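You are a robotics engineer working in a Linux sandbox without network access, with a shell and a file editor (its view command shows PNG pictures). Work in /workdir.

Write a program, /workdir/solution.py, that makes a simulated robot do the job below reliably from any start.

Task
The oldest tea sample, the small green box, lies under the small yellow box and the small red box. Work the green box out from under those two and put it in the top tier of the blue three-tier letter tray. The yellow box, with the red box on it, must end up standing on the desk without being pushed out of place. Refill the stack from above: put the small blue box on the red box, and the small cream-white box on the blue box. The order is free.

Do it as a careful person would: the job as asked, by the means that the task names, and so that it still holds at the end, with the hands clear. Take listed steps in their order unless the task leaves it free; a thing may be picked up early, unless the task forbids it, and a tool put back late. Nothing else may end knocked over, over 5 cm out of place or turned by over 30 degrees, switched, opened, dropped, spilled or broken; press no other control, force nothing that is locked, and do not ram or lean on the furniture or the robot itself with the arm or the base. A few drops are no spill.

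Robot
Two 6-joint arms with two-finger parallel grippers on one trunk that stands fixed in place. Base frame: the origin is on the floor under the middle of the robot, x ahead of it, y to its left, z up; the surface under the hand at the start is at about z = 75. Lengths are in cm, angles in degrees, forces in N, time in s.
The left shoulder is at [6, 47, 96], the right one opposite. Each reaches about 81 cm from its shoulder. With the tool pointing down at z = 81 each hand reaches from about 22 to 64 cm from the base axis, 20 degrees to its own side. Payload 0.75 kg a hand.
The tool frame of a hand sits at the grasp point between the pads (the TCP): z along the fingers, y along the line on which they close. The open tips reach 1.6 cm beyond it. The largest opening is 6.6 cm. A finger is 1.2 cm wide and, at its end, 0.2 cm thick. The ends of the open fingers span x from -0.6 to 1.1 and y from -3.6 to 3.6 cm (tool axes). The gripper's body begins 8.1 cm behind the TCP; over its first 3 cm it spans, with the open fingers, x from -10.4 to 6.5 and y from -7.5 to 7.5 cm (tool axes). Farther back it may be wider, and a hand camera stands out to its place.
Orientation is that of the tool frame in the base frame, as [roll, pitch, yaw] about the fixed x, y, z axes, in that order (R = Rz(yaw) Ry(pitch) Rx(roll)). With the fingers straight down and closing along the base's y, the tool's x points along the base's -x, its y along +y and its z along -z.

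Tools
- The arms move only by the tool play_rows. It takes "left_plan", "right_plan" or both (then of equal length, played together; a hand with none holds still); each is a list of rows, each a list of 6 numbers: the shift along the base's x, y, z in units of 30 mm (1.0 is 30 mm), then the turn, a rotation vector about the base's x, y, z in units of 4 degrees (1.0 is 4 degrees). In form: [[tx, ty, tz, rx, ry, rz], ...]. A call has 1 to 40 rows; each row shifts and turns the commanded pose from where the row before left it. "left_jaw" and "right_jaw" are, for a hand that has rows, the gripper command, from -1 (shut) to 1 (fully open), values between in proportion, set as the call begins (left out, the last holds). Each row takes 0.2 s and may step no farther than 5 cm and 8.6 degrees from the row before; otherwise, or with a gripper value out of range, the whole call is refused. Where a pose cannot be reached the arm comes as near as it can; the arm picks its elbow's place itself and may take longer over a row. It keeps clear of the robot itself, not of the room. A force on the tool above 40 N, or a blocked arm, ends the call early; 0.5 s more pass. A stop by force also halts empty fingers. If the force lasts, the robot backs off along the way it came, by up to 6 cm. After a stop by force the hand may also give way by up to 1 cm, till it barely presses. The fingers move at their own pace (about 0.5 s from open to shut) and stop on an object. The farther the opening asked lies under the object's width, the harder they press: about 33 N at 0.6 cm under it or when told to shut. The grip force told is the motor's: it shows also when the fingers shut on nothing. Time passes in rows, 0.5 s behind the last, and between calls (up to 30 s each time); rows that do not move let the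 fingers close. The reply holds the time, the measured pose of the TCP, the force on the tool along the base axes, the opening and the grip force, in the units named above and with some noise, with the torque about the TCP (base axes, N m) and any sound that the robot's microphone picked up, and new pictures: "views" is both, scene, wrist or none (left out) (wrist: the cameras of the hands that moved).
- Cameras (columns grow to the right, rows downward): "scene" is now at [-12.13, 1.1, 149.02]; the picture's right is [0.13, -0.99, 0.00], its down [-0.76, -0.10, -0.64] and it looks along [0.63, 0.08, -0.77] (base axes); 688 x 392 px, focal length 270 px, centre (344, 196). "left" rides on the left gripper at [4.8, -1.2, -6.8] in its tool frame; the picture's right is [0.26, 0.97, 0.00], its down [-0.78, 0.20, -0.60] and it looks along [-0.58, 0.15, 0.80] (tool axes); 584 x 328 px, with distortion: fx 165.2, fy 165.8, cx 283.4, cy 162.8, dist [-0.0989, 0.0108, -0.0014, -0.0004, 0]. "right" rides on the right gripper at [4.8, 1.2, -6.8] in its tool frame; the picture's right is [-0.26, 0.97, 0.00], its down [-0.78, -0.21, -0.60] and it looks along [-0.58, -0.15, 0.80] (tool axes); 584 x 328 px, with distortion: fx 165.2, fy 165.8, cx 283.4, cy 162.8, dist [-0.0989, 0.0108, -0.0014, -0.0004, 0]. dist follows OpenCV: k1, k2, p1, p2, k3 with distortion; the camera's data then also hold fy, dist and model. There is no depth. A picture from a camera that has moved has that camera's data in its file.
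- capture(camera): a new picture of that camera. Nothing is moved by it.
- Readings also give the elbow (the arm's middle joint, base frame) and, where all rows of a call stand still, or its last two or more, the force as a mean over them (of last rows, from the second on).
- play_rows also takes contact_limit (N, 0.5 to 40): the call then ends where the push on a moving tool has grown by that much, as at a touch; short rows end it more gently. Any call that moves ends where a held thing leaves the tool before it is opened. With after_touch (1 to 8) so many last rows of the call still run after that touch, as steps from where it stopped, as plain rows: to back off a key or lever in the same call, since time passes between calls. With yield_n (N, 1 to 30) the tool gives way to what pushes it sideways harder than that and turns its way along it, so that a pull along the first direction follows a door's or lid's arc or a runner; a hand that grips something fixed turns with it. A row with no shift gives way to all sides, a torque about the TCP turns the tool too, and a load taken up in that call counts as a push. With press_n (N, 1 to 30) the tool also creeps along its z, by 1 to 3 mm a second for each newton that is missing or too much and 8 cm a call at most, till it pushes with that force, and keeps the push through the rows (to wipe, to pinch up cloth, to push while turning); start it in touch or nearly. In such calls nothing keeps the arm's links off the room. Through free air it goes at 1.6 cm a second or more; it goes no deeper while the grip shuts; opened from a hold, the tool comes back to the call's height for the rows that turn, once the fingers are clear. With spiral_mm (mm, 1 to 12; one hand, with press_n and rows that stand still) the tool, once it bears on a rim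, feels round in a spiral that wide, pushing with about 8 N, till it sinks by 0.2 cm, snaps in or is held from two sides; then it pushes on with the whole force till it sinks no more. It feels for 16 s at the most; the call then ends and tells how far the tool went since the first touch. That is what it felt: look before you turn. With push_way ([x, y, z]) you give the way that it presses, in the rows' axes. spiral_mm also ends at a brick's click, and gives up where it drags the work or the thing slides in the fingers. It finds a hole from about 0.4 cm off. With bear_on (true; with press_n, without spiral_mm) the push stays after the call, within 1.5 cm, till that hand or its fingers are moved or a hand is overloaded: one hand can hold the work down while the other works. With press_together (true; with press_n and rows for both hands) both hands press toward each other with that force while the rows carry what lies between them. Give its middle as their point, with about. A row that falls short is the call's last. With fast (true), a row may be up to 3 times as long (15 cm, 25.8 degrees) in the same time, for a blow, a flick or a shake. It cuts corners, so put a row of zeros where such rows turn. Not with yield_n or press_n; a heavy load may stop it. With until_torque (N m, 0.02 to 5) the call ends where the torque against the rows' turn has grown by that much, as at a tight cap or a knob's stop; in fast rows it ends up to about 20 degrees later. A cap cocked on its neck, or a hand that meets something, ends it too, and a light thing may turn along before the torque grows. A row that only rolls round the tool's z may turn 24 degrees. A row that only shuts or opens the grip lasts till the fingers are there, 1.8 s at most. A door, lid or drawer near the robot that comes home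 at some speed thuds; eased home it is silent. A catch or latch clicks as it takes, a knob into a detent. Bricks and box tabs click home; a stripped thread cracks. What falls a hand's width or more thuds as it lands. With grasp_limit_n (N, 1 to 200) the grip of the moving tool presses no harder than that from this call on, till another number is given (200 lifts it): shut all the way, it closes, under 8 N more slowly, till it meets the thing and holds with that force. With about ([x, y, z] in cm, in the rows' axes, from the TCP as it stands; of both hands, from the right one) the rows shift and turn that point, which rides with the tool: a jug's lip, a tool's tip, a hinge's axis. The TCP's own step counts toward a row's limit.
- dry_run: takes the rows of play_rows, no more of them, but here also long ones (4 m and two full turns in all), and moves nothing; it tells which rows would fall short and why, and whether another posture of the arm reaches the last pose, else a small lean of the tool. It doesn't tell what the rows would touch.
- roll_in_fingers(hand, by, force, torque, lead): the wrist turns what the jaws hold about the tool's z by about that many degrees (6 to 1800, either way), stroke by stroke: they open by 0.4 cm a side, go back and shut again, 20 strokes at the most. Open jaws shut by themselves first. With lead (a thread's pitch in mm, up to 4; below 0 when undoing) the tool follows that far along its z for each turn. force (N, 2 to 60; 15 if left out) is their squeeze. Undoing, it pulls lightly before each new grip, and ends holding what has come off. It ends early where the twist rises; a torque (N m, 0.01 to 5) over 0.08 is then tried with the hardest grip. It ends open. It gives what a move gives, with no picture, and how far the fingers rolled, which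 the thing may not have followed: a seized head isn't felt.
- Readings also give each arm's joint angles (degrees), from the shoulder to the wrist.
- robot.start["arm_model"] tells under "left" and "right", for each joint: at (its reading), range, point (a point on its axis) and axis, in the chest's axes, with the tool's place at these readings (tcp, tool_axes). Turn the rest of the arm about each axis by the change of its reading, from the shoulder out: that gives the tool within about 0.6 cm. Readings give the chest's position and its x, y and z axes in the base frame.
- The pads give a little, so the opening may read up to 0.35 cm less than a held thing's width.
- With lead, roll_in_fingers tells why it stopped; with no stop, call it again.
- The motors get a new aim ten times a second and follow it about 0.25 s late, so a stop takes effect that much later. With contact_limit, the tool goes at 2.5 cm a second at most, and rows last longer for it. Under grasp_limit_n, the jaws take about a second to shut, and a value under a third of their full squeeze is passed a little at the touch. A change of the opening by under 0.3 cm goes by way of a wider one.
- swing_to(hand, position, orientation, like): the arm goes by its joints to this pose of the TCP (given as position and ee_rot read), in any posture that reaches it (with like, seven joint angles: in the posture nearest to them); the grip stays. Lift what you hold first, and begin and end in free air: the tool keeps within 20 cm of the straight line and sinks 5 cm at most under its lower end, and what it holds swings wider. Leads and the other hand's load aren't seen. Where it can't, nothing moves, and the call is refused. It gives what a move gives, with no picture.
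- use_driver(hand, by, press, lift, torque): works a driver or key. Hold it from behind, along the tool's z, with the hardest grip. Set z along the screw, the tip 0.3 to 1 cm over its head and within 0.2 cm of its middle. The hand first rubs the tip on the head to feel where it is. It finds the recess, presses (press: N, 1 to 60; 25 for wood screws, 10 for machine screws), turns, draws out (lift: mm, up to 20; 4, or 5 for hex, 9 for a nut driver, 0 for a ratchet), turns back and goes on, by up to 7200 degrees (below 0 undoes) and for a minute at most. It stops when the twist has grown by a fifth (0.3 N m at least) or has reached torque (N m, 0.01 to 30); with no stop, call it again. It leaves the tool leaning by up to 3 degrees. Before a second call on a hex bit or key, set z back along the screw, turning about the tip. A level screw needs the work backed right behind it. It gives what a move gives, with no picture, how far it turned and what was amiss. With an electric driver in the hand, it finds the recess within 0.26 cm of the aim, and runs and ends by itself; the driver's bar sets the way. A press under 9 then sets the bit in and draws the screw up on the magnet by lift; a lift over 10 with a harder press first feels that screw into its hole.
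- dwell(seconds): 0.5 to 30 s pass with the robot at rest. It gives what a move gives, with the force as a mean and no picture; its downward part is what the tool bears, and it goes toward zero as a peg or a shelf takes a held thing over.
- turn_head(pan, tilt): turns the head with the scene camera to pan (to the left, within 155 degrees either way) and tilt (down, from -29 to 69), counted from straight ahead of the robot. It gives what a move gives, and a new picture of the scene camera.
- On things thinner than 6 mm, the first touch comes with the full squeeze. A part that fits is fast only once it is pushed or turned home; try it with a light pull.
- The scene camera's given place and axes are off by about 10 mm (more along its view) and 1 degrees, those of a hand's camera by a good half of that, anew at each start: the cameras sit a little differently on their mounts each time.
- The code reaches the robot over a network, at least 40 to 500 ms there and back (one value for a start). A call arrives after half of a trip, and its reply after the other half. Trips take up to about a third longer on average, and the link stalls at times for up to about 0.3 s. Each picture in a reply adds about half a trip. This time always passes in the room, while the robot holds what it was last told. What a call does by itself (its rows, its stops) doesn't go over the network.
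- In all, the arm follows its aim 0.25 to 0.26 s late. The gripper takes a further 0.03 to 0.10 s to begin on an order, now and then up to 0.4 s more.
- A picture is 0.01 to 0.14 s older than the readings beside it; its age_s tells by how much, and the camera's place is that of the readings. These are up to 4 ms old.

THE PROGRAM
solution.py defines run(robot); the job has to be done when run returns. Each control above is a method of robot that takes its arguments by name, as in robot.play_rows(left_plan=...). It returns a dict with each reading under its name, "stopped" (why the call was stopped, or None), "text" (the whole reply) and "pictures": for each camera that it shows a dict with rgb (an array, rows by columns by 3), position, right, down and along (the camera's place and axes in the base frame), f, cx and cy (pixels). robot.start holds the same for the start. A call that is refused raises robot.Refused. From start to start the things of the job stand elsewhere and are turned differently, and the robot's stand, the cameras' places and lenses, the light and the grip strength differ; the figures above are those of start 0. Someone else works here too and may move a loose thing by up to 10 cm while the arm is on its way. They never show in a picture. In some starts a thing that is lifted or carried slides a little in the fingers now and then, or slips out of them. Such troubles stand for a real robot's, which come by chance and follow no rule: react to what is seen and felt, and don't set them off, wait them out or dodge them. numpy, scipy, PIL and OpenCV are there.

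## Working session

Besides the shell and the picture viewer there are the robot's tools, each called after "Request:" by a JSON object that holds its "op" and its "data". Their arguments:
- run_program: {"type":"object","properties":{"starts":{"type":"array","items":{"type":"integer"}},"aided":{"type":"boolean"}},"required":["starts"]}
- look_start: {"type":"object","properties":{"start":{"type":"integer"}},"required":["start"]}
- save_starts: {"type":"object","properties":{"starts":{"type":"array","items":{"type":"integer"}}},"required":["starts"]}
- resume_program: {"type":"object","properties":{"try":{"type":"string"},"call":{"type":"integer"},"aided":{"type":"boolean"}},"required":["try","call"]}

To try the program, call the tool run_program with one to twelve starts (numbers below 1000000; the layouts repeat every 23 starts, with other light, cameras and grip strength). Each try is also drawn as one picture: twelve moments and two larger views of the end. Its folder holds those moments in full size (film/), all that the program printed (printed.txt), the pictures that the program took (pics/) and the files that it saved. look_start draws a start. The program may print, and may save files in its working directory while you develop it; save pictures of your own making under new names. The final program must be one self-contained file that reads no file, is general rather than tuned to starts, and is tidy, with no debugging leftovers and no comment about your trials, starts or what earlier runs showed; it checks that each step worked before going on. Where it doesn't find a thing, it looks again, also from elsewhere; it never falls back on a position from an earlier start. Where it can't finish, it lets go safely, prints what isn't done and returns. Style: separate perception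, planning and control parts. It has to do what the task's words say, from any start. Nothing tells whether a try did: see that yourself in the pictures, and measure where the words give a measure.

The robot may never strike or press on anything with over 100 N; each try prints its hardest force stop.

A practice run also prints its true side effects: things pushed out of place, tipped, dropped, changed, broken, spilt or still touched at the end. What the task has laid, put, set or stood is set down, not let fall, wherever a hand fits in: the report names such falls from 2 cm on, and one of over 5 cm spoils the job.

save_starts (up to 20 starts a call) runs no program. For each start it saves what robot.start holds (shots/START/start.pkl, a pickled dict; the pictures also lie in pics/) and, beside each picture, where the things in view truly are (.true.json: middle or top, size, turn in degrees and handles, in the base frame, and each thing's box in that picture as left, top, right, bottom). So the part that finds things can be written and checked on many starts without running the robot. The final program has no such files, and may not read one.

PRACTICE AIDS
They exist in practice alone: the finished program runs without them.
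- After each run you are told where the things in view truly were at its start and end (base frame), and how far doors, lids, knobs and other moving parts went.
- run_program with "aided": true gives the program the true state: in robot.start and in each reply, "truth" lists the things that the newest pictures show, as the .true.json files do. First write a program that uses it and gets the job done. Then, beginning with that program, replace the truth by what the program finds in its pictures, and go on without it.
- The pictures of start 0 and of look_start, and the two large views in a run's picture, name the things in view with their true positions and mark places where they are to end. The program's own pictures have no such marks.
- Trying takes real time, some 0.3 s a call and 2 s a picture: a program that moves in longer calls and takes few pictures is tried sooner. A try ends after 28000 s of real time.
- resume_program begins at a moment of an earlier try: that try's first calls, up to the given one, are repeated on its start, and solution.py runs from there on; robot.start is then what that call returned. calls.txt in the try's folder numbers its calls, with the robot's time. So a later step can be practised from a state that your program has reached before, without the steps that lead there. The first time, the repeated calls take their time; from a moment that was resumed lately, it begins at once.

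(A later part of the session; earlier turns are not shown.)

```bash
cd /workdir && cat src/c_planning.py
```

```text
# ======================================================================================
# Planning
# ======================================================================================

SHOULDER = {"left": np.array([6.0, 47.0, 96.0]), "right": np.array([6.0, -47.0, 96.0])}
UPPER_ARM, FOREARM, HAND_LENGTH = 30.6, 30.0, 20.0
FOREARM_RADIUS = 3.0
LONGEST_REACH = 59.6        # from shoulder to wrist
LOWEST_ELBOW = 101.3        # the shoulder's joint ends there
TOO_DEAR = 9.0              # a plan that costs more is not carried out


def tool(position, azimuth, tilt):
    """A hand's pose: fingers down, then swung forward by tilt towards the azimuth."""
    return frame(position, rot([0, 0, azimuth]) @ rot([0, 180 - tilt, 0]))


def hand_points(opening):
    """Points on a hand's surface, in the tool frame."""
    depths = np.linspace(FINGER[0, 0], TIP, 13)
    x0, x1, y0, y1 = (np.interp(depths, FINGER[:, 0], column) for column in FINGER.T[1:])
    fingers = [np.c_[x, side * (opening / 2 + y), depths]
               for side in (-1, 1) for x in (x0, (x0 + x1) / 2, x1) for y in (y0, y1)]
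    return np.vstack(fingers + [apply(part.pose, shell(part.parts[0][1])) for part in HOUSINGS])


SHOVING_GAP = 2.5
HAND_POINTS, SHOVING_POINTS = hand_points(OPEN), hand_points(SHOVING_GAP)


def clearance(poses, points, obstacles):
    """For each pose, the least distance between the points that ride on it and the obstacles."""
    poses = np.asarray(poses)
    placed = points @ np.swapaxes(poses[..., :3, :3], -1, -2) + poses[..., None, :3, 3]
    return np.min([thing.distance(placed).min(-1) for thing in obstacles], axis=0)


def room_cost(room, wanted=2.5, least=0.6):
    """Nothing where there is ample room, more as it gets tight, and steeply more below the least."""
    return np.maximum(wanted - room, 0) ** 2 + 40 * np.maximum(least - room, 0)


def varied(places, costs, apart, count):
    """The indices of so many of the cheapest places, with some reluctance to name neighbours."""
    chosen = []
    for _ in range(count):
        chosen.append(costs.argmin())
        costs = costs + 3 * (np.linalg.norm(places - places[chosen[-1]], axis=1) < apart)
    return chosen


class Limb:
    """An arm as the planner knows it: its reach, and how its hand lies off its readings."""

    def __init__(self, side):
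        self.side = side
        self.error = np.zeros(6)    # a shift in the base frame, a turn in the tool frame

    def as_read(self, poses):
        """The readings at which the hand would truly have these poses."""
        poses = np.array(poses)
        poses[..., :3, 3] -= self.error[:3]
        poses[..., :3, :3] = poses[..., :3, :3] @ rot(-self.error[3:])
        return poses

    def linkage(self, reads):
        """For these readings: the level axis on which shoulder and elbow turn, the elbow, the wrist."""
        shoulder = SHOULDER[self.side]
        out = reads[..., :3, 3] - HAND_LENGTH * reads[..., :3, 2] - shoulder
        span = np.linalg.norm(out, axis=-1, keepdims=True)
        axis = unit(np.cross(UP, out))
        along = np.minimum((span ** 2 + UPPER_ARM ** 2 - FOREARM ** 2) / (2 * span), UPPER_ARM)
        elbow = (along * out + np.sqrt(UPPER_ARM ** 2 - along ** 2) * np.cross(out, axis)) / span
        return axis, shoulder + elbow, shoulder + out

    def posture(self, poses):
        """For each pose: the reach to spare (cm; negative also near a joint's stop) and the bend
        of the wrist (degrees; a nearly straight wrist is ill controlled)."""
        reads = self.as_read(poses)
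        axis, elbow, wrist = self.linkage(reads)
        span = np.linalg.norm(wrist - SHOULDER[self.side], axis=1)
        forearm = unit(wrist - elbow)
        turn = np.stack([np.cross(axis, forearm), axis, forearm], 1) @ reads[:, :3, :3]
        bend = np.degrees(np.arccos(np.clip(turn[:, 2, 2], -1, 1)))
        roll = np.degrees(np.arctan2(turn[:, 1, 2], turn[:, 0, 2]))
        spin = np.degrees(np.arctan2(turn[:, 2, 1], -turn[:, 2, 0]))
        joints = np.min([118 - bend, 130 - abs(roll), 165 - abs(spin)], axis=0) / 5
        return np.min([LONGEST_REACH - span, span - 22, elbow[:, 2] - LOWEST_ELBOW, joints], axis=0), bend

    def forearm_room(self, poses, obstacles):
        """For each pose, the least distance between the forearm and the obstacles."""
        _, elbow, wrist = self.linkage(self.as_read(poses))
        points = np.linspace(elbow, wrist, 12)
        return np.min([thing.distance(points).min(0) for thing in obstacles], axis=0) - FOREARM_RADIUS

    def cost(self, poses):
        """For each pose, how awkward it is for the arm."""
        spare, bend = self.posture(poses)
        return (0.5 * room_cost(spare, 1.8, 0) + (np.maximum(5 - spare, 0) / 5) ** 2
                + (np.maximum(30 - bend, 0) / 15) ** 2)

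    def sweep(self, start, end, dip, pace):
        """Poses from start to end, turning the way round that keeps the wrist off its stop.

        Halfway, the fingers point lower by the dip."""
        yaws = []
        for pose in (start, end):
            out = pose[:3, 3] - HAND_LENGTH * pose[:3, 2] - SHOULDER[self.side]
            azimuth = np.degrees(np.arctan2(out[1], out[0]))
            yaws.append(azimuth + wrap(heading(pose) - azimuth))
        turn = yaws[1] - yaws[0]
        step = difference(start, stepped(end, [0, 0, 0, 0, 0, -turn]))
        angle = np.hypot(np.linalg.norm(step[3:]) + np.pi * dip, turn) + np.linalg.norm(step[3:]) / 2
        count = int(max(np.linalg.norm(step[:3]), angle / 2) / pace) + 1
        return [stepped(stepped(start, step * share), [0, 0, 0, 0, 0, turn * share])
                @ frame(rotation=rot([0, dip * np.sin(np.pi * share), 0]))
                for share in np.arange(1, count + 1) / count]

    def route(self, start, goal, points, obstacles, pace):
        """Poses from start to goal: up or back, across and down, no farther out than clear passage
        needs. They keep off a straight wrist, through which the arm would come out twisted."""
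        best = np.inf, None
        rises = (0, 3, 6, 10, 15)
        for way in sorted(itertools.product((0, 6), rises, rises, (0, 15, 30)), key=sum):
            if best[0] < 0.03 * sum(way):
                break
            first, last = offset(start, way[0], 0, way[1]), offset(goal, 0, 0, way[2])
            across = self.sweep(first, last, way[3], pace)
            spare, bend = self.posture([first] * any(way[:2]) + across)
            cost = 0.03 * sum(way) + 4 * max(0, -spare.min()) + (max(0, 24 - bend.min()) / 6) ** 2
            if cost < best[0]:
                cost += room_cost(min(clearance([first] + across, points, obstacles).min(),
                                      self.forearm_room(across, obstacles).min()), 3.5)
            if cost < best[0] and not (way[0] and self.scrapes(start, first, points, obstacles)):
                best = cost, between(start, first, pace) + across + between(last, goal, pace)
        return best[1]

    @staticmethod
    def scrapes(start, end, points, obstacles):
        """Whether the straight way leads the hand closer to anything that it is close to."""
        path = [start] + between(start, end, 1.0)
        rooms = np.array([clearance(path, points, [thing]) for thing in obstacles])
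        return (rooms.min(1) < np.minimum(rooms[:, 0] - 0.05, 2)).any()


@dataclass
class Goal:
    """Where a box may be set down: its poses on a base (None for the desk), and their costs."""
    base: str
    poses: np.ndarray
    hovers: np.ndarray      # the box's pose just before each set-down
    costs: np.ndarray

    def origin(self, world):
        return world[self.base].pose if self.base else np.eye(4)


def on_box(base):
    """On top of a box, in line with it as far as the arm allows."""
    turns = np.array([0, -8, 8, -16, 16, -24, 24])
    poses = np.array([level((0, 0, 2 * BOX[2]), flip + turn) for flip in (0, 180) for turn in turns])
    return Goal(base, poses, frame(3.5 * UP) @ poses, np.tile(np.abs(turns) / 8, 2))


def in_tray():
    """On the floor of the top tier. Far out, the box may touch down with its far edge first."""
    options = []
    for yaw, pitch in itertools.product(range(0, 360, 10), (0, 4, 8, 12)):
        flat = level((0, 0, TOP_FLOOR + BOX[2]), yaw)
        pose = flat @ tipped(pitch)
        corners = np.vstack([tea_box("green", either).corners()[:, :2] for either in (flat, pose)])
        for place in itertools.product(range(-7, 8), range(-10, 11), [0]):
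            room = (TIER[:2] - 0.4 - np.abs(corners + place[:2])).min()
            if room > 1.2:
                options.append((shifted(pose, place), shifted(flat, place + (TOP_RIM - TOP_FLOOR + 2) * UP),
                                room_cost(room) + (pitch / 10) ** 2))
    return Goal("tray", *map(np.array, zip(*options)))


def on_desk(world, colour, keep_free):
    """On a free part of the desk, from which the box is easily taken up again, also from the front.

    One that has swung in the fingers may touch down on an edge, and settle from there."""
    middle = np.array([37.0, world["tray"].place[1] - 10, DESK + BOX[2]])
    ways = itertools.product(range(-10, 11, 2), range(-4, 21, 2), (-20, 0, 20, 160, 180, 200))
    poses = np.array([level(middle + (x, y, 0), yaw) for x, y, yaw in ways])
    obstacles = world.obstacles(colour) + keep_free
    hands = [level(pose[:3, 3], wrap(heading(pose), 180)) @ tool((-1, 0, 0.7), 0, 50) for pose in poses]
    costs = (room_cost(clearance(poses, BOX_POINTS, obstacles), 6.0, 2.5) / 4
             + np.minimum(room_cost(clearance(hands, HAND_POINTS, obstacles), 2.0, 1.2), 3)
             + np.linalg.norm(poses[:, :3, 3] - middle, axis=1) / 20)
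    pitches = (0, -12, 12, -24, 24, -36, 36)
    poses = np.vstack([poses @ tipped(pitch) for pitch in pitches])
    return Goal(None, poses, frame(3.5 * UP) @ poses, np.hstack([costs + abs(pitch) / 6 for pitch in pitches]))


def plan_set_down(limb, grip, goal, world, colour):
    """The cheapest of the goal's poses for a box with that pose in the hand: its cost and index."""
    hands, hovers = (goal.origin(world) @ poses @ inverse(grip) for poses in (goal.poses, goal.hovers))
    bounds = goal.costs + np.maximum(limb.cost(hands), limb.cost(hovers))
    obstacles = [DESKTOP] + world.obstacles(colour, None if goal.base == "tray" else goal.base)
    order = np.argsort(bounds)[:1200]
    best = np.inf, None
    for chunk in (order[first:first + 60] for first in range(0, len(order), 60)):
        if bounds[chunk[0]] > min(best[0] - 0.15, TOO_DEAR) and best[1] is not None:
            break
        costs = bounds[chunk] + room_cost(clearance(hands[chunk], HAND_POINTS, obstacles), wanted=2.2)
        if costs.min() < best[0]:
            best = costs.min(), chunk[costs.argmin()]
    return best


@dataclass
class Grasp:
    """A way to take a box by its long sides, from one end (flip 0) or from the other (180)."""
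    flip: float
    tilt: float
    back: float     # of the TCP from the box's middle, towards the hand
    up: float
    lean: float     # of the way in

    def pose(self, box, distance=0.0):
        """The hand's pose that far out on its way in."""
        out = distance * rot([0, -self.lean, 0])[:, 2]
        return box.pose @ level((0, 0, 0), self.flip) @ tool(out + (-self.back, 0, self.up), 0, self.tilt)

    def grip(self):
        """The box's pose in the hand."""
        return inverse(tool((-self.back, 0, self.up), 0, self.tilt))

    def entry(self, top=BOX[2]):
        """How far out the fingertips stand just clear of that height over the box's middle."""
        lowest = apply(inverse(self.grip()), HAND_POINTS)[:, 2].min()
        return (top + 0.8 - lowest) / np.cos(np.radians(self.lean))


def grasps(limbs, world, colour, failed=()):
    """The ways to take a box, each as cost, limb and grasp; the cheapest first.

    Grasps that are turned like one of the failed poses of a hand cost more."""
    box, obstacles = world[colour], world.obstacles(colour)
    options = []
    levers, heights = (-1.4, -0.7, 0, 0.8, 1.6), (0.7, 1.4)
    for flip, tilt, lever, up in itertools.product((0, 180), range(-20, 51, 10), levers, heights):
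        grasp = Grasp(flip, tilt, lever + PINCH[2] * np.sin(np.radians(tilt)), up, tilt / 2)
        path = [grasp.pose(box, distance) for distance in (0, 3, 7)]
        own = (room_cost(clearance(path, HAND_POINTS, obstacles).min(), least=0.9) + ((tilt - 35) / 40) ** 2
               + 0.5 * lever ** 2 + 0.3 * (up - 0.7)
               + sum(np.linalg.norm(difference(pose, path[0])[3:]) < 15 for pose in failed))
        options += [(own + limb.cost(path).max() + room_cost(limb.forearm_room(path, obstacles).min()), limb, grasp)
                    for limb in limbs]
    return sorted(options, key=lambda option: option[0])


def plan_grasp(limbs, world, colour, goal, failed=()):
    """The cheapest way to take a box so that it can be set down at the goal: cost, limb, grasp."""
    best, set_downs = (TOO_DEAR, None, None), {}
    for cost, limb, grasp in grasps(limbs, world, colour, failed):
        if cost > best[0] - 0.1:
            break
        key = limb.side, grasp.tilt, grasp.back, grasp.up
        if key not in set_downs:
            set_downs[key] = plan_set_down(limb, grasp.grip(), goal, world, colour)[0]
        if cost + set_downs[key] < best[0]:
            best = cost + set_downs[key], limb, grasp
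    return best


def plan_stroke(limbs, box, shift, obstacles):
    """The cheapest way to slide a box by that shift: cost, limb, the hand's pose with its tips on the box."""
    options = []
    for azimuth, tilt in itertools.product(range(0, 360, 15), (0, 15, 30, 45)):
        hand = tool(box.place + BOX[2] * UP - unit(shift), azimuth, tilt) @ frame((0, 0, -TIP))
        path = [shifted(hand, way) for way in (5 * UP, 0, shift / 2, shift)]
        room = clearance(path, SHOVING_POINTS, obstacles).min()
        options += [(room_cost(min(room, limb.forearm_room(path, obstacles).min())) + limb.cost(path).max()
                     + (tilt / 30) ** 2 + abs(hand[:3, 1] @ unit(shift)), limb, hand) for limb in limbs]
    return min(options, key=lambda option: option[0])


def plan_shove(limbs, world, colour, lane=()):
    """How to slide a box that is hemmed in, or in a lane that must be free, to where it can be taken.

    Returns the limb, the hand's pose with its tips on the box, and the shift; None if there is no way."""
    box, obstacles = world[colour], world.obstacles(colour)
    shifts = np.array([length * rot([0, 0, azimuth])[:, 0]
                       for length in (3, 4.5, 6, 8, 10, 13) for azimuth in range(0, 360, 15)])
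    paths = np.array([[shifted(box.pose, share * shift) for share in np.linspace(0, 1, 8)] for shift in shifts])
    rooms = clearance(paths, BOX_POINTS, obstacles)
    costs = 0.3 * np.linalg.norm(shifts, axis=1) + 0.1 * np.maximum(7 - rooms[:, -1], 0) ** 2
    costs[rooms.min(1) < min(rooms[0, 0] - 0.1, 1.5)] = np.inf
    costs[paths[:, -1, 1, 3] < min(world["tray"].place[1] - TIER[1], box.place[1] - 0.1)] = np.inf
    if len(lane):
        costs += [room_cost(box.at(pose).distance(lane).min(), 3.0, 2.0) for pose in paths[:, -1]]
    best = 4 * TOO_DEAR, None
    for index in dict.fromkeys(varied(shifts, costs, 2.5, 18)):
        if costs[index] > best[0] - 3:
            continue
        cost, limb, hand = plan_stroke(limbs, box, shifts[index], obstacles)
        if cost < TOO_DEAR:
            taking = grasps(limbs, world.having(box.at(paths[index, -1])), colour)[0][0]
            cost += costs[index] + min(taking, 2 * TOO_DEAR)
            if cost < best[0]:
                best = cost, (limb, hand, shifts[index])
    return best[1]


def plan_vantages(limb, pose, nearest, points, obstacles, merit):
    """Three poses about the given one, at least so far behind it, from which a hand may look; the best first."""
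    ways = np.array(list(itertools.product(nearest + np.arange(0, 19, 3), (-10, -6, 0, 6, 10), (0, 3))))
    poses = np.array([offset(pose, *way) for way in ways])
    room = np.minimum(clearance(poses, points, obstacles), limb.forearm_room(poses, obstacles))
    costs = (limb.cost(poses) + room_cost(room, 2.5, 1.0) + 0.1 * np.linalg.norm(ways, axis=1)
             + 0.2 * np.maximum(-10 - poses[:, 1, 3], 0) - [merit(pose) for pose in poses])
    return poses[varied(ways, costs, 5, 3)]
```

```bash
cd /workdir && cat src/d_control.py
```

```text
# ======================================================================================
# Control
# ======================================================================================

ROW = np.repeat([3.0, 4.0], 3)      # what 1.0 in a row stands for
STILL = [0.0] * 6
SOFTNESS = np.array([0.39, 0.2])    # degrees by which shoulder and elbow trail their aim for each N m
SQUEEZE = 15.0                      # N; the fingers' full force can crush a box


class Trouble(Exception):
    """A step did not work out."""


class Slipped(Trouble):
    """What a hand held has left it."""

    def __init__(self, arm):
        super().__init__(f"the {arm.held.colour} box slipped out of the {arm.side} hand")
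        self.arm = arm


class Arm(Limb):
    """One arm. Its poses are true ones, as far as its camera has told them from its readings."""

    def __init__(self, robot, side):
        super().__init__(side)
        self.robot = robot
        self.partner = None
        self.note(robot.start)
        self.view = View(robot.start["pictures"][side])     # its camera's latest picture
        self.mount = inverse(self.read) @ self.view.stated
        self.calibrated = False
        self.doubt = spread(0.7, 3.0)
        self.load = []      # the box in the fingers and any that stands on it, in the tool frame

    def note(self, reply):
        turn = Rotation.from_euler("xyz", reply[self.side + "_ee_rot"], degrees=True)
        self.read = frame(reply[self.side + "_position"], turn.as_matrix())
        self.opening = reply[self.side + "_width"]
        self.twisted = reply[self.side + "_joint angles"][5] < -10      # the wrist is bent the wrong way
        self.force = np.array(reply.get(self.side + "_mean force", reply[self.side + "_wrist_force"]))

    @property
    def pose(self):
        return frame(self.read[:3, 3] + self.error[:3], self.read[:3, :3] @ rot(self.error[3:]))

    @property
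    def held(self):
        return self.load[0] if self.load else None

    @property
    def gripping(self):
        return 2 * BOX[1] - 0.7 < self.opening < 2 * BOX[1] + 0.25

    @property
    def bite(self):
        """How far the fingertips reach in over the sides of the held box."""
        return -self.held.distance(TIP * UP)

    def holding_at(self, pose):
        """The hand's pose that gives the held box this pose."""
        return pose @ inverse(self.held.pose)

    def load_at(self, height):
        """The pose in which the held box would stand on that level, straight below the hand."""
        pose = self.pose @ self.held.pose
        return level((*pose[:2, 3], height + BOX[2]), heading(pose))

    def parts(self):
        return hand_parts(self.pose, self.opening) + [box.moved(self.pose) for box in self.load]

    def points(self):
        """Points on the hand and its load, also where that would be if it slid down on the way."""
        return np.vstack([HAND_POINTS] + [apply(box.pose, BOX_POINTS - slide * UP)
                                          for box in self.load for slide in (0, 2)])

    def miss(self, target):
        """How far the hand is from the target: distance and angle."""
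        step = difference(self.pose, target)
        return np.linalg.norm(step[:3]), np.linalg.norm(step[3:])

    # ---- its camera

    def snap(self):
        self.view = View(self.send([STILL] * 2, views="wrist")["pictures"][self.side])

    def camera(self):
        return Guess(self.pose @ self.mount, self.doubt, self.pose[:3, 3])

    def correct(self, motion, doubt):
        """Takes in what a picture has told of the hand's true pose."""
        pose = motion @ self.pose
        self.error = np.r_[pose[:3, 3] - self.read[:3, 3], rotvec(self.read[:3, :3].T @ pose[:3, :3])]
        self.doubt = np.maximum(doubt, spread(0.1, 0.4))

    # ---- friction: shoulder and elbow stay put till their aim leads them by enough

    def angles(self, read):
        axis, elbow, wrist = self.linkage(read)
        links = np.array([elbow - SHOULDER[self.side], wrist - elbow])
        upper, fore = np.degrees(np.arctan2(links @ np.cross(axis, UP), links[:, 2]))
        return np.array([upper, fore - upper])

    def lead(self):
        """How far the aims of shoulder and elbow now lead them, as their torques tell."""
        axis, elbow, wrist = self.linkage(self.read)
        return -SOFTNESS * (np.cross(wrist - [SHOULDER[self.side], elbow], self.force) @ axis) / 100

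    def lead_needed(self, read, turn):
        """The lead at which shoulder and elbow turn on that way."""
        reach = np.linalg.norm((self.linkage(read)[2] - SHOULDER[self.side])[:2])
        return SOFTNESS * np.where(turn > 0, (0.6 + 0.03 * reach, 1.4), (-0.8 - 0.06 * reach, -1.9))

    def aim(self, read, lead):
        """The command that leads the joints by so much; never one that would stretch the arm straight."""
        axis, elbow, _ = self.linkage(read)
        shoulder, elbow = (twist(np.r_[0, 0, 0, angle * axis], pivot)
                           for angle, pivot in zip(lead, (SHOULDER[self.side], elbow)))
        aim = shoulder @ elbow @ read
        out = self.linkage(aim)[2] - SHOULDER[self.side]
        return shifted(aim, unit(out) * min(0, LONGEST_REACH + 0.4 - np.linalg.norm(out)))

    # ---- moving

    def order(self, control, **arguments):
        """Gives the robot an order, and takes in its reply."""
        try:
            reply = control(**arguments)
        except self.robot.Refused as refusal:
            raise Trouble(f"the {self.side} arm refused a move: {refusal}") from None
        for arm in (self, self.partner):
            arm.note(reply)
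        for arm in (self, self.partner):
            if arm.load and not arm.gripping:
                raise Slipped(arm)
        return reply

    def send(self, rows, **options):
        return self.order(self.robot.play_rows, **{self.side + "_plan": rows}, **options)

    def swing(self, pose):
        """Goes to the pose by the joints, into a posture like the one that the arm began with."""
        angles = Rotation.from_matrix(pose[:3, :3]).as_euler("xyz", degrees=True)
        self.doubt = spread(0.7, 3.0)
        self.order(self.robot.swing_to, hand=self.side, position=pose[:3, 3].tolist(), orientation=angles.tolist(),
                   like=list(self.robot.start[self.side + "_joint angles"]))

    def follow(self, aims, **options):
        """Plays the steps between the aims; returns whether they were stopped early."""
        rows = [(difference(*pair) / ROW).tolist() for pair in itertools.pairwise(aims)] + [STILL] * 2
        for first in range(0, len(rows), 40):
            reply = self.send(rows[first:first + 40], **options)
            if reply["stopped"] or "out of reach" in reply["text"]:
                self.send([STILL] * 3)
                return True
        return False

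    def play(self, poses):
        """Moves through the poses, counting from where the hand is and making up for friction.

        Returns whether it was stopped early."""
        path, lead = [self.read] + list(self.as_read(poses)), self.lead()
        aims = [self.aim(self.read, lead)]
        for before, after in itertools.pairwise(path):
            turn = self.angles(after) - self.angles(before)
            last, lead = lead, np.where(np.abs(turn) > 0.06, self.lead_needed(after, turn), lead)
            if np.abs(lead - last).max() > 0.4:
                aims.append(self.aim(before, lead))
            aims.append(self.aim(after, lead))
            step = difference(before, after)
            growth = spread(0.02, 0.07) * (np.linalg.norm(step[:3]) + np.linalg.norm(step[3:]) / 2)
            self.doubt = np.minimum(self.doubt + growth, spread(0.7, 3.0))
        return self.follow(aims)

    def move(self, target, pace=2.0, within=0.3, tries=3):
        """Moves straight to the target and makes up what the soft joints leave short."""
        stops = 0
        for _ in range(tries):
            stops += self.play(between(self.pose, target, pace))
            distance, angle = self.miss(target)
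            if stops > 1 or (distance < within and angle < 6 * within):
                return

    def feel_to(self, target, within=0.25):
        """Moves to the target in stages so short that the soft joints can't press hard on anything.

        Returns False where something holds the hand back."""
        stages = between(self.pose, target, 1.9)
        for stage in stages:
            self.move(stage, pace=0.6, within=within if stage is stages[-1] else 0.45, tries=2)
            if self.miss(stage)[0] > 0.75:
                return False
        return True

    def touch_down(self, target):
        """Sinks a little past the target, till something bears the hand, and stops pressing on it.

        Returns whether anything does."""
        for depth in (0.4, 0.9, 1.4):
            self.move(shifted(target, -depth * UP), pace=0.4, tries=1)
            short = self.pose[2, 3] - target[2, 3] + depth
            if short > 0.25:
                self.follow([self.read, shifted(self.read, short * UP)])
                return True
        return False

    def slide(self, shift, force):
        """Sinks onto the level surface just below, and moves over it while pressing down on it."""
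        path = [self.read] * 9 + between(self.read, shifted(self.read, shift), 0.4)
        self.follow(path, press_n=force, push_way=[0, 0, -1])

    def set_jaw(self, opening):
        self.send([STILL] * 6, grasp_limit_n=SQUEEZE, **{self.side + "_jaw": 2 * opening / OPEN - 1})
```

```bash
cd /workdir && cat src/e_task.py
```

```text
# ======================================================================================
# The job
# ======================================================================================

# What each box is to stand on in the end, in the order of work; None is the stack's place on the desk.
BASES = {"green": "tray", "yellow": None, "red": "yellow", "blue": "red", "white": "blue"}
# How far a box of the stack may stand off its place, and be turned.
TOLERANCES = {"yellow": (1.1, 12), "red": (0.8, 12), "blue": (1.5, 30), "white": (1.5, 30)}
PARKED = {"left": tool((32, 31, 107), 0, 0), "right": tool((30, -33, 107), 0, 0)}
LOOKOUTS = [("right", tool((34, -9, 101), 0, -5)), ("right", tool((36, -16, 99), 50, 15)),
            ("right", tool((25, 3, 99), 0, 45)), ("right", tool((50, -7, 108), 25, 45)),
            ("left", tool((34, 8, 103), -40, 15))]
HOLD = Grasp(0, -10, -0.5, 1.7, 0)      # of the yellow box, from above, astride the red one
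PULL = Grasp(0, 50, 2.5, 1.7, 4)        # of the green box, from the front
EASE = np.array([3.8, 0, 2.0])          # how far the upper boxes are eased off the green one
# The green box's way out from under them, first along the desk and then up: shift and yaw.
WAY_OUT = [level((0, 0, 0.35), 0), level((0, 3, 0.35), 4), level((0, 7.8, 0.35), 14)]
WAY_UP = [level((-0.3, 8.3, 4.8), 17), level((-8.5, 10, 10), 22)]
LEAST_BITE = 1.3        # with less, the yellow box is not held safely for long
MOST_STEPS, MOST_TROUBLES = 60, 14


class Job:
    def __init__(self, robot):
        self.robot = robot
        self.arms = self.holder, self.puller = [Arm(robot, side) for side in HANDS]
        self.holder.partner, self.puller.partner = self.puller, self.holder
        self.world = World()
        for pile in (("green", "yellow", "red"), ("blue",), ("white",)):
            self.world.add_pile(pile, frame((0, 0, DESK + BOX[2])), (1.0, 5.0))
        self.world.add(letter_tray(frame((0, 0, DESK))))
        self.world.lost = set(self.world.things)
        self.home = None        # the pose of the stack's lowest box
        self.home_error = None  # how the left hand lay off its readings when it first took the yellow box
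        self.done = set()       # boxes that were seen to stand where they belong
        self.checked = False    # whether all was looked over since the last box was set down
        self.failed_grasps = {colour: [] for colour in BASES}

    # ---- looking

    def look(self, arm, *sought):
        """Updates the hand, its load and the world from the hand's camera; returns what was seen."""
        arm.snap()
        if arm.load:
            arm.view.mask_hand(arm.mount, arm.opening)
            arm.load = refit_load(arm.view, arm.mount, arm.load)
        arm.view.mask_hand(arm.mount, arm.opening, arm.load)
        seen, motion, doubt = self.world.observe(arm.view, arm.camera(), arm.partner.parts(), sought)
        arm.correct(motion, doubt)
        return set(seen)

    def overlook(self, *sought):
        """Updates the world from the head's camera; returns what was seen."""
        view = View(self.robot.turn_head(pan=0, tilt=52)["pictures"]["scene"])
        camera = Guess(view.stated, spread(1.0, 1.0), view.stated[:3, 3])
        return set(self.world.observe(view, camera, self.holder.parts() + self.puller.parts(), sought)[0])

    def sight(self, arm, colour):
        """Looks at a box that must be where it is believed to be."""
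        if colour not in self.look(arm):
            self.world.lost.update(self.world.group_of(colour))
            raise Trouble(f"the {colour} box is not seen where it was")

    def looks_at(self, arm, colours, pose, nearest=-6):
        """Looks at these things from one vantage about the pose after another, yielding what is seen."""
        def merit(hand):
            return min(arm.view.extent(hand @ arm.mount, self.world[colour], [PLATE] + self.world.placed(colour))
                       for colour in colours) ** 0.5

        arm.view.mask_hand(arm.mount, arm.opening, arm.load)
        for vantage in plan_vantages(arm, pose, nearest, arm.points(), self.obstacles(arm),
                                     lambda hand: min(merit(hand), 7)):
            self.travel(arm, vantage)
            yield self.look(arm)

    def calibrate(self, arm):
        """Finds the camera's true place on the hand; against another background if need be."""
        mount = calibrate(arm.view, arm.mount, arm.opening)
        if mount is None:
            arm.move(stepped(arm.pose, [1, 2 * np.sign(arm.pose[1, 3]), 0, 0, 0, 15]), tries=1)
            arm.snap()
            raise Trouble(f"the {arm.side} camera does not show its fingertips clearly")
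        arm.mount, arm.calibrated = mount, True

    def search(self, colours):
        """Looks for these things with the head's camera, and then closer with the hands'."""
        world, unsure, sought = self.world, set(colours), self.world.lost.intersection(colours)
        for arm in self.arms:
            if not arm.load:
                self.park(arm)
        far_off = {colour for colour in unsure - sought if world.under(colour) == "tray"} | {"tray"}
        unseen = unsure - self.overlook(*sought)
        for side, lookout in LOOKOUTS:
            arm = self.arms[HANDS.index(side)]
            if arm.load or not unseen | (unsure - far_off):
                continue
            if not arm.partner.load:
                self.park(arm.partner)
            if clearance([lookout], HAND_POINTS, self.obstacles(arm))[0] > 2:
                self.travel(arm, lookout)
                seen = self.look(arm, *(sought & unsure))
                unseen, unsure = unseen - seen, unsure - seen
        if unseen:
            world.lost |= unseen
            for colour in sorted(unseen) if self.home is not None else ():
                world.single_out(colour)
            raise Trouble("not found: " + ", ".join(sorted(unseen)))
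        if self.home is None:
            self.home = level(world["green"].place, wrap(heading(world["green"].pose), 180))
            world.fixed.append(CLUTTER.moved(frame(self.home[:3, 3])))
        self.done = {colour for colour in BASES.keys() & world.things.keys()
                     if self.stands_right(colour, 2 if colour in self.done else 1)}

    def stands_right(self, colour, leniency=1):
        """Whether the box, as last seen, stands where it belongs."""
        base = BASES[colour]
        if self.world.under(colour) != base or base == "tray":
            return self.world.under(colour) == base
        distance, angle = TOLERANCES[colour]
        off = inverse(self.world[base].pose if base else self.home) @ self.world[colour].pose
        return np.linalg.norm(off[:2, 3]) < distance * leniency and abs(wrap(heading(off), 180)) < angle

    def lies_clear(self, green):
        """Whether the green box lies off the stack's place, and off its way out from there."""
        off = inverse(self.home) @ green.pose
        on_its_way = abs(off[0, 3]) < 2.5 and 0 < off[1, 3] < 11.5 and abs(wrap(heading(off) - 15, 180)) < 30
        return not on_its_way and clearance([self.home], BOX_POINTS, [green])[0] > 0.5

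    def check(self):
        self.search(self.world.things)
        self.checked = True

    # ---- moving

    def obstacles(self, arm):
        return [DESKTOP] + self.world.obstacles() + arm.partner.parts()

    def travel(self, arm, goal):
        """Takes the hand to about that pose, round or over what is in the way."""
        for _ in range(3):
            stopped = arm.play(arm.route(arm.pose, goal, arm.points(), self.obstacles(arm), 3.0))
            if arm.twisted:
                break
            if arm.miss(goal)[0] < (2 if stopped else 4):
                return
        raise Trouble(f"the {arm.side} arm did not get through")

    def untwist(self, arm):
        """Lifts the hand well clear of everything, and brings the arm back into its usual posture."""
        arm.move(frame((*np.minimum(arm.pose[:2, 3], (32, np.inf)), 114), arm.pose[:3, :3]), tries=1)
        arm.swing(shifted(PARKED[arm.side], 5 * UP))

    def park(self, arm):
        if arm.miss(PARKED[arm.side])[0] > 4:
            self.travel(arm, PARKED[arm.side])

    def withdraw(self, arm):
        """Opens the hand and lifts it from around whatever stands between its fingers."""
        if arm.opening < OPEN - 0.2:
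            arm.set_jaw(OPEN)
        for _ in range(3):
            arm.move(offset(arm.pose, 0.3, 0, 3.5), pace=1.0, tries=1)

    def line_up(self, arm, colour, grasp, entry):
        """Comes in towards a grasp, looking as it goes, and ends in line with the box."""
        world = self.world
        arm.move(grasp.pose(world[colour], entry + 5.5), within=0.6)
        self.look(arm)
        for before, distance in itertools.pairwise(entry + np.array([5.5, 2.3, 0, 0, 0])):
            aside, turned = arm.miss(grasp.pose(world[colour], before))
            if aside > 5 or turned > 25:
                raise Trouble(f"the {colour} box stands otherwise than it seemed to")
            if aside > 1:
                arm.move(grasp.pose(world[colour], before), tries=1)
            arm.move(grasp.pose(world[colour], distance), within=0.12 if distance == entry else 0.6)
            self.sight(arm, world.group_of(colour)[-1])
            off = inverse(grasp.pose(world[colour], distance)) @ arm.pose
            if distance == entry and abs(off[1, 3]) < 0.12 and np.linalg.norm(rotvec(off[:3, :3])) < 2:
                return
        if arm.miss(grasp.pose(world[colour], entry))[0] > 1:
            raise Trouble(f"the {arm.side} hand does not come in line with the {colour} box")

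    def take(self, arm, colour, grasp):
        """Lines up with the box, slides the fingers down both its sides, and shuts them.

        Returns the pose in which the box was last seen to stand."""
        world = self.world
        pile = [colour] + world.above(colour)
        entry = grasp.entry((2 * len(pile) - 1) * BOX[2])
        self.line_up(arm, colour, grasp, entry)
        box = world[colour]
        if arm.feel_to(grasp.pose(box)):
            arm.set_jaw(0)
        if not arm.gripping:
            arm.set_jaw(OPEN)
            arm.move(grasp.pose(box, entry + 3), pace=1.0, tries=2)
            world[world.group_of(colour)[0]].doubt = (1.0, 8.0)
            raise Trouble(f"the fingers did not get round the {colour} box")
        # The fingers have centred and squared the box; its depth and pitch are as they were.
        grip = inverse(arm.pose) @ box.pose @ level((0, 0, 0), grasp.flip)
        pitch = rotvec(grip[:3, :3] @ grasp.grip()[:3, :3].T)[1]
        grip = frame(grip[:3, 3] * (1, 0, 1), rot([0, pitch, 0]) @ grasp.grip()[:3, :3])
        into_hand = grip @ inverse(box.pose @ level((0, 0, 0), grasp.flip))
        arm.load = [world.remove(member).moved(into_hand) for member in pile]
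        arm.load[0] = arm.held.at(grip)
        self.done.difference_update(pile)
        return box.pose

    def release(self, arm, pose, doubt):
        """Counts the hand's load as standing on its own again, at about that pose."""
        self.world.add_pile([box.colour for box in arm.load], pose, doubt)
        arm.load, self.checked = [], False

    def lower(self, arm, rest):
        """Lowers the held box till it is borne at that pose, and lets go of it."""
        above, target = arm.pose, arm.holding_at(rest)
        if not (arm.feel_to(shifted(target, UP), within=0.2) and arm.touch_down(target)):
            # Till a picture tells better, the box counts as having slid by as much as the hand fell short.
            slide = arm.pose[2, :3] * (target[2, 3] - arm.pose[2, 3])
            arm.load = [box.moved(frame(slide)) for box in arm.load]
            arm.move(above, pace=1.0, tries=2)
            raise Trouble(f"the {arm.held.colour} box did not touch down where it should")
        pitch = np.degrees(np.arcsin(-rest[2, 0]))
        self.release(arm, rest @ inverse(tipped(pitch)), (0.5 + abs(pitch) / 40, 3.0 + abs(pitch) / 5))
        arm.set_jaw(OPEN)

    def inspect(self, arm, colour):
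        """Makes sure that a box which was just set down, and any on it, stands where it belongs."""
        world = self.world
        pile = [colour] + world.above(colour)
        wanted = {*pile, BASES[colour]} - {None, "tray"}
        for seen in self.looks_at(arm, wanted, arm.pose):
            if wanted <= seen:
                world.fit_singly(arm.view, arm.camera(), pile, arm.partner.parts())
                world.regroup()
                self.done.update(filter(self.stands_right, pile))
                if self.done.issuperset(pile):
                    return
        world.lost.update(world.group_of(colour))
        raise Trouble(f"the {colour} box is not seen where it was set down")

    def lose_load(self, arm):
        """Notes that the hand's load has fallen, most likely straight down."""
        colours = [box.colour for box in arm.load]
        self.release(arm, arm.load_at(self.world.landing(apply(arm.pose, arm.held.place))), (1.5, 10.0))
        self.world.lost.update(colours)
        other = arm.partner
        if other.load and apply(other.pose, other.held.place)[2] < DESK + BOX[2] + 1:
            self.lose_load(other)

    # ---- the steps

    def face_front(self, colour):
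        """A box looks the same from both ends: takes the end towards the robot as its back."""
        box = self.world[colour]
        self.world.things[colour] = box.at(level(box.place, wrap(heading(box.pose), 180)))
        return self.world[colour]

    def stand_by(self):
        """Brings the right hand in front of the stack, and has it take its bearings there."""
        pose = PULL.pose(self.face_front("green"), 8) @ frame((0, 0, -6))
        if self.puller.miss(pose)[0] > 3:
            self.travel(self.puller, pose)
            self.look(self.puller)

    def ease(self):
        """Takes the yellow box, with the red one on it, and holds it just clear of what it stood on."""
        world, holder, puller = self.world, self.holder, self.puller
        yellow, green = self.face_front("yellow"), self.face_front("green")
        on_green = world.under("yellow") == "green"
        if on_green:
            hands = green.pose @ np.array(WAY_OUT + WAY_UP) @ inverse(PULL.grip())
            lane = np.vstack([apply(hand, HAND_POINTS) for hand in hands])
            for colour in ("blue", "white"):
                if world[colour].distance(lane).min() < 1.2:
                    return self.shove(colour, lane)
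            self.stand_by()
        else:
            self.park(puller)
        self.travel(holder, HOLD.pose(yellow, HOLD.entry(3 * BOX[2]) + 5.5))
        stood = self.take(holder, "yellow", HOLD)
        if self.home_error is None:
            self.home, self.home_error = level((*stood[:2, 3], DESK + BOX[2]), heading(stood)), holder.error
        holder.move(shifted(holder.pose, EASE * UP), pace=0.5, within=0.25, tries=2)

    def refuge(self):
        """Where the held yellow box can be set down at once: on the desk below it, else on the green box."""
        below = self.holder.load_at(DESK)
        if clearance([below], BOX_POINTS, self.world.obstacles())[0] > 0.5:
            return below
        if not self.puller.load and np.linalg.norm(self.world["green"].place - self.home[:3, 3]) < 1.5:
            return shifted(self.face_front("green").pose, 2 * BOX[2] * UP)
        return None

    def mind_hold(self):
        """Looks at the held yellow box. If it has slid in the fingers, it is set down to be taken anew."""
        holder = self.holder
        self.look(holder)
        if holder.bite < LEAST_BITE and (rest := self.refuge()) is not None:
            hover = holder.holding_at(shifted(rest, 2 * UP))
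            holder.move(shifted(holder.pose, max(hover[2, 3] - holder.pose[2, 3], 0) * UP), pace=0.7, tries=1)
            holder.move(hover, pace=0.7, tries=2)
            self.lower(holder, rest)
            self.withdraw(holder)
            self.done.add("red")
            raise Trouble("the yellow box slid in the fingers")

    def pull(self):
        """Slides the green box out sideways from under the held ones, and lifts it."""
        holder, puller = self.holder, self.puller
        aloft = self.home @ frame(2 * BOX[2] * UP + EASE)
        for _ in range(4):
            self.mind_hold()
            if holder.miss(holder.holding_at(aloft))[0] < 0.6:
                break
            holder.move(holder.holding_at(aloft), pace=0.7, within=0.2)
        self.stand_by()
        self.take(puller, "green", PULL)
        stood = puller.pose @ puller.held.pose
        out = (inverse(self.home) @ stood)[1, 3]
        origin = stood if out < 1.5 else self.home
        last = stood
        for station in [station for station in WAY_OUT if station[1, 3] > out - 1.5] + WAY_UP:
            puller.move(puller.holding_at(origin @ station), pace=0.7, within=0.3)
            if puller.miss(puller.holding_at(origin @ station))[0] > 1.2:
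                puller.move(puller.holding_at(last), pace=0.7)
                self.release(puller, last, (1.0, 5.0))
                raise Trouble("the green box does not come free")
            if station[2, 3] < 1:
                last = origin @ station @ frame(-station[2, 3] * UP)

    def restore(self):
        """Sets the yellow box, with the red one on it, down where the stack stood."""
        holder = self.holder
        self.mind_hold()
        holder.error = self.home_error
        hover = holder.holding_at(shifted(self.home, 3 * UP))
        if holder.miss(hover)[0] > 6:
            self.travel(holder, hover)
        holder.move(hover, pace=0.7, tries=2)
        self.lower(holder, self.home)
        self.withdraw(holder)
        self.inspect(holder, "yellow")

    def shove(self, colour, lane=()):
        """Slides a box over the desk with the fingertips on its top."""
        world = self.world
        plan = plan_shove(self.arms, world, colour, lane)
        if plan is None:
            world.lost.add(colour)
            raise Trouble(f"there is no way to get at the {colour} box")
        arm, hand, shift = plan
        hand = inverse(world[colour].pose) @ hand
        self.park(arm.partner)
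        self.travel(arm, shifted(world[colour].pose @ hand, 7 * UP))
        arm.set_jaw(SHOVING_GAP)
        for height in (7, 3):
            arm.move(shifted(world[colour].pose @ hand, height * UP))
            self.sight(arm, colour)
        arm.move(shifted(world[colour].pose @ hand, 1.3 * UP), pace=0.5, tries=1)
        start = arm.pose
        arm.slide(shift, 3)
        went = difference(start, arm.pose)[:3] * (1, 1, 0)
        world.things[colour] = tea_box(colour, shifted(world[colour].pose, went), (1.5, 10.0))
        arm.move(shifted(arm.pose, 7 * UP), tries=1)
        arm.set_jaw(OPEN)
        self.sight(arm, colour)

    def goal_of(self, colour):
        return in_tray() if BASES[colour] == "tray" else on_box(BASES[colour])

    def aside(self, colour):
        return on_desk(self.world, colour, [tea_box("yellow", self.home)])

    def transfer(self, colour, goal):
        """Takes a box to the goal. One that is awkward to take is first moved to a better place."""
        world, failed = self.world, self.failed_grasps[colour]
        world.single_out(colour)
        cost, arm, grasp = plan_grasp(self.arms, world, colour, goal, failed)
        if cost > 5:
            aside = self.aside(colour)
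            detour = plan_grasp(self.arms, world, colour, aside, failed)
            if arm is None or detour[0] < cost - 3:
                (cost, arm, grasp), goal = detour, aside
        if arm is None:
            return self.shove(colour)
        self.park(arm.partner)
        failed.append(grasp.pose(world[colour]))
        self.travel(arm, grasp.pose(world[colour], grasp.entry() + 5.5))
        self.take(arm, colour, grasp)
        failed.pop()
        arm.move(shifted(arm.pose, 4 * UP), pace=1.0, tries=1)
        self.put(arm, goal)

    def put(self, arm, goal):
        """Carries the held box to the goal, lines it up there by sight, and sets it down."""
        world, colour = self.world, arm.held.colour

        def plan():
            cost, index = plan_set_down(arm, arm.held.pose, goal, world, colour)
            if cost > TOO_DEAR + 5:
                raise Trouble(f"the {arm.side} hand can't set the {colour} box down there")
            return goal.origin(world) @ goal.poses[index], arm.holding_at(goal.origin(world) @ goal.hovers[index])

        if not arm.partner.load:
            self.park(arm.partner)
        for nearest in {"tray": (13, 5), None: ()}.get(goal.base, (-6,)):
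            if not any(goal.base in seen for seen in self.looks_at(arm, [goal.base], plan()[1], nearest)):
                world.lost.update(world.group_of(goal.base))
                raise Trouble(f"the place for the {colour} box is not seen where it was")
        if goal.base is None:
            self.travel(arm, plan()[1])
        for _ in range(3):
            arm.move(plan()[1], within=0.4, tries=2)
            self.look(arm)
            rest, hover = plan()
            if np.less(arm.miss(hover), (1.5, 6)).all():
                break
        self.lower(arm, rest)
        arm.move(hover, pace=1.0, tries=2)
        if goal.base == BASES[colour]:
            self.inspect(arm, colour)

    def deliver(self, arm):
        """Puts the held box in its own place; failing that, on the desk, to be taken anew."""
        colour = arm.held.colour
        try:
            if BASES[colour] in self.world.lost or BASES[colour] not in self.done | {"tray"}:
                raise Trouble(f"the place for the {colour} box is not ready")
            self.put(arm, self.goal_of(colour))
        except Slipped:
            raise
        except Trouble:
            if not arm.load:
                raise
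            self.put(arm, self.aside(colour))

    # ---- the order of work

    def next_step(self):
        """What is to be done next, going by what is known now; None when all is done."""
        world, holder, puller = self.world, self.holder, self.puller
        for arm in self.arms:
            if not arm.calibrated:
                return partial(self.calibrate, arm)
            if not arm.load and arm.opening < OPEN - 0.2:
                return partial(self.withdraw, arm)
            if arm.twisted:
                return partial(self.untwist, arm)
        if holder.load and holder.held.colour == "yellow":
            if "green" in world.lost:
                return partial(self.search, ["green"])
            return self.restore if puller.load or self.lies_clear(world["green"]) else self.pull
        for arm in self.arms:
            if arm.load:
                return partial(self.deliver, arm)
        if world.lost:
            return partial(self.search, world.things if self.home is None else world.lost)
        world.regroup()
        waiting = [colour for colour in BASES if colour not in self.done]
        if not waiting:
            return None if self.checked else self.check
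        if world.group_of("green") == ["green"]:
            waiting.sort(key=lambda colour: colour == "green")      # it is taken up more easily once the desk is clear
        pile = [waiting[0]] + world.above(waiting[0])
        if "yellow" in pile and set(world.above("yellow")) <= {"red"} & self.done:
            return self.ease
        return partial(self.transfer, pile[-1], self.aside(pile[-1]) if pile[1:] else self.goal_of(pile[0]))

    def attempt(self, step):
        """Takes one step; returns whether it went well."""
        try:
            step()
            return True
        except Trouble as trouble:
            print(trouble)
            if isinstance(trouble, Slipped):
                self.lose_load(trouble.arm)
            return False

    def let_go(self, arm):
        """Sets the hand's load down on whatever is below it, and opens the hand."""
        if arm.load:
            below = arm.holding_at(self.home if arm.held.colour == "yellow" else arm.load_at(DESK))
            arm.move(shifted(below, (arm.pose[2, 3] - below[2, 3]) * UP), pace=0.7)
            arm.feel_to(below)
            self.release(arm, arm.pose @ arm.held.pose, (1.0, 5.0))
            self.withdraw(arm)

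    def work(self):
        troubles = 0
        for _ in range(MOST_STEPS):
            if troubles >= MOST_TROUBLES or (step := self.next_step()) is None:
                break
            troubles += not self.attempt(step)
        for action, arm in itertools.product((self.let_go, self.park), self.arms):
            self.attempt(partial(action, arm))
        for colour, base in BASES.items():
            if colour not in self.done - self.world.lost:
                print(f"Not done: the {colour} box does not stand on the {base or 'desk'}.")


def run(robot):
    Job(robot).work()
```

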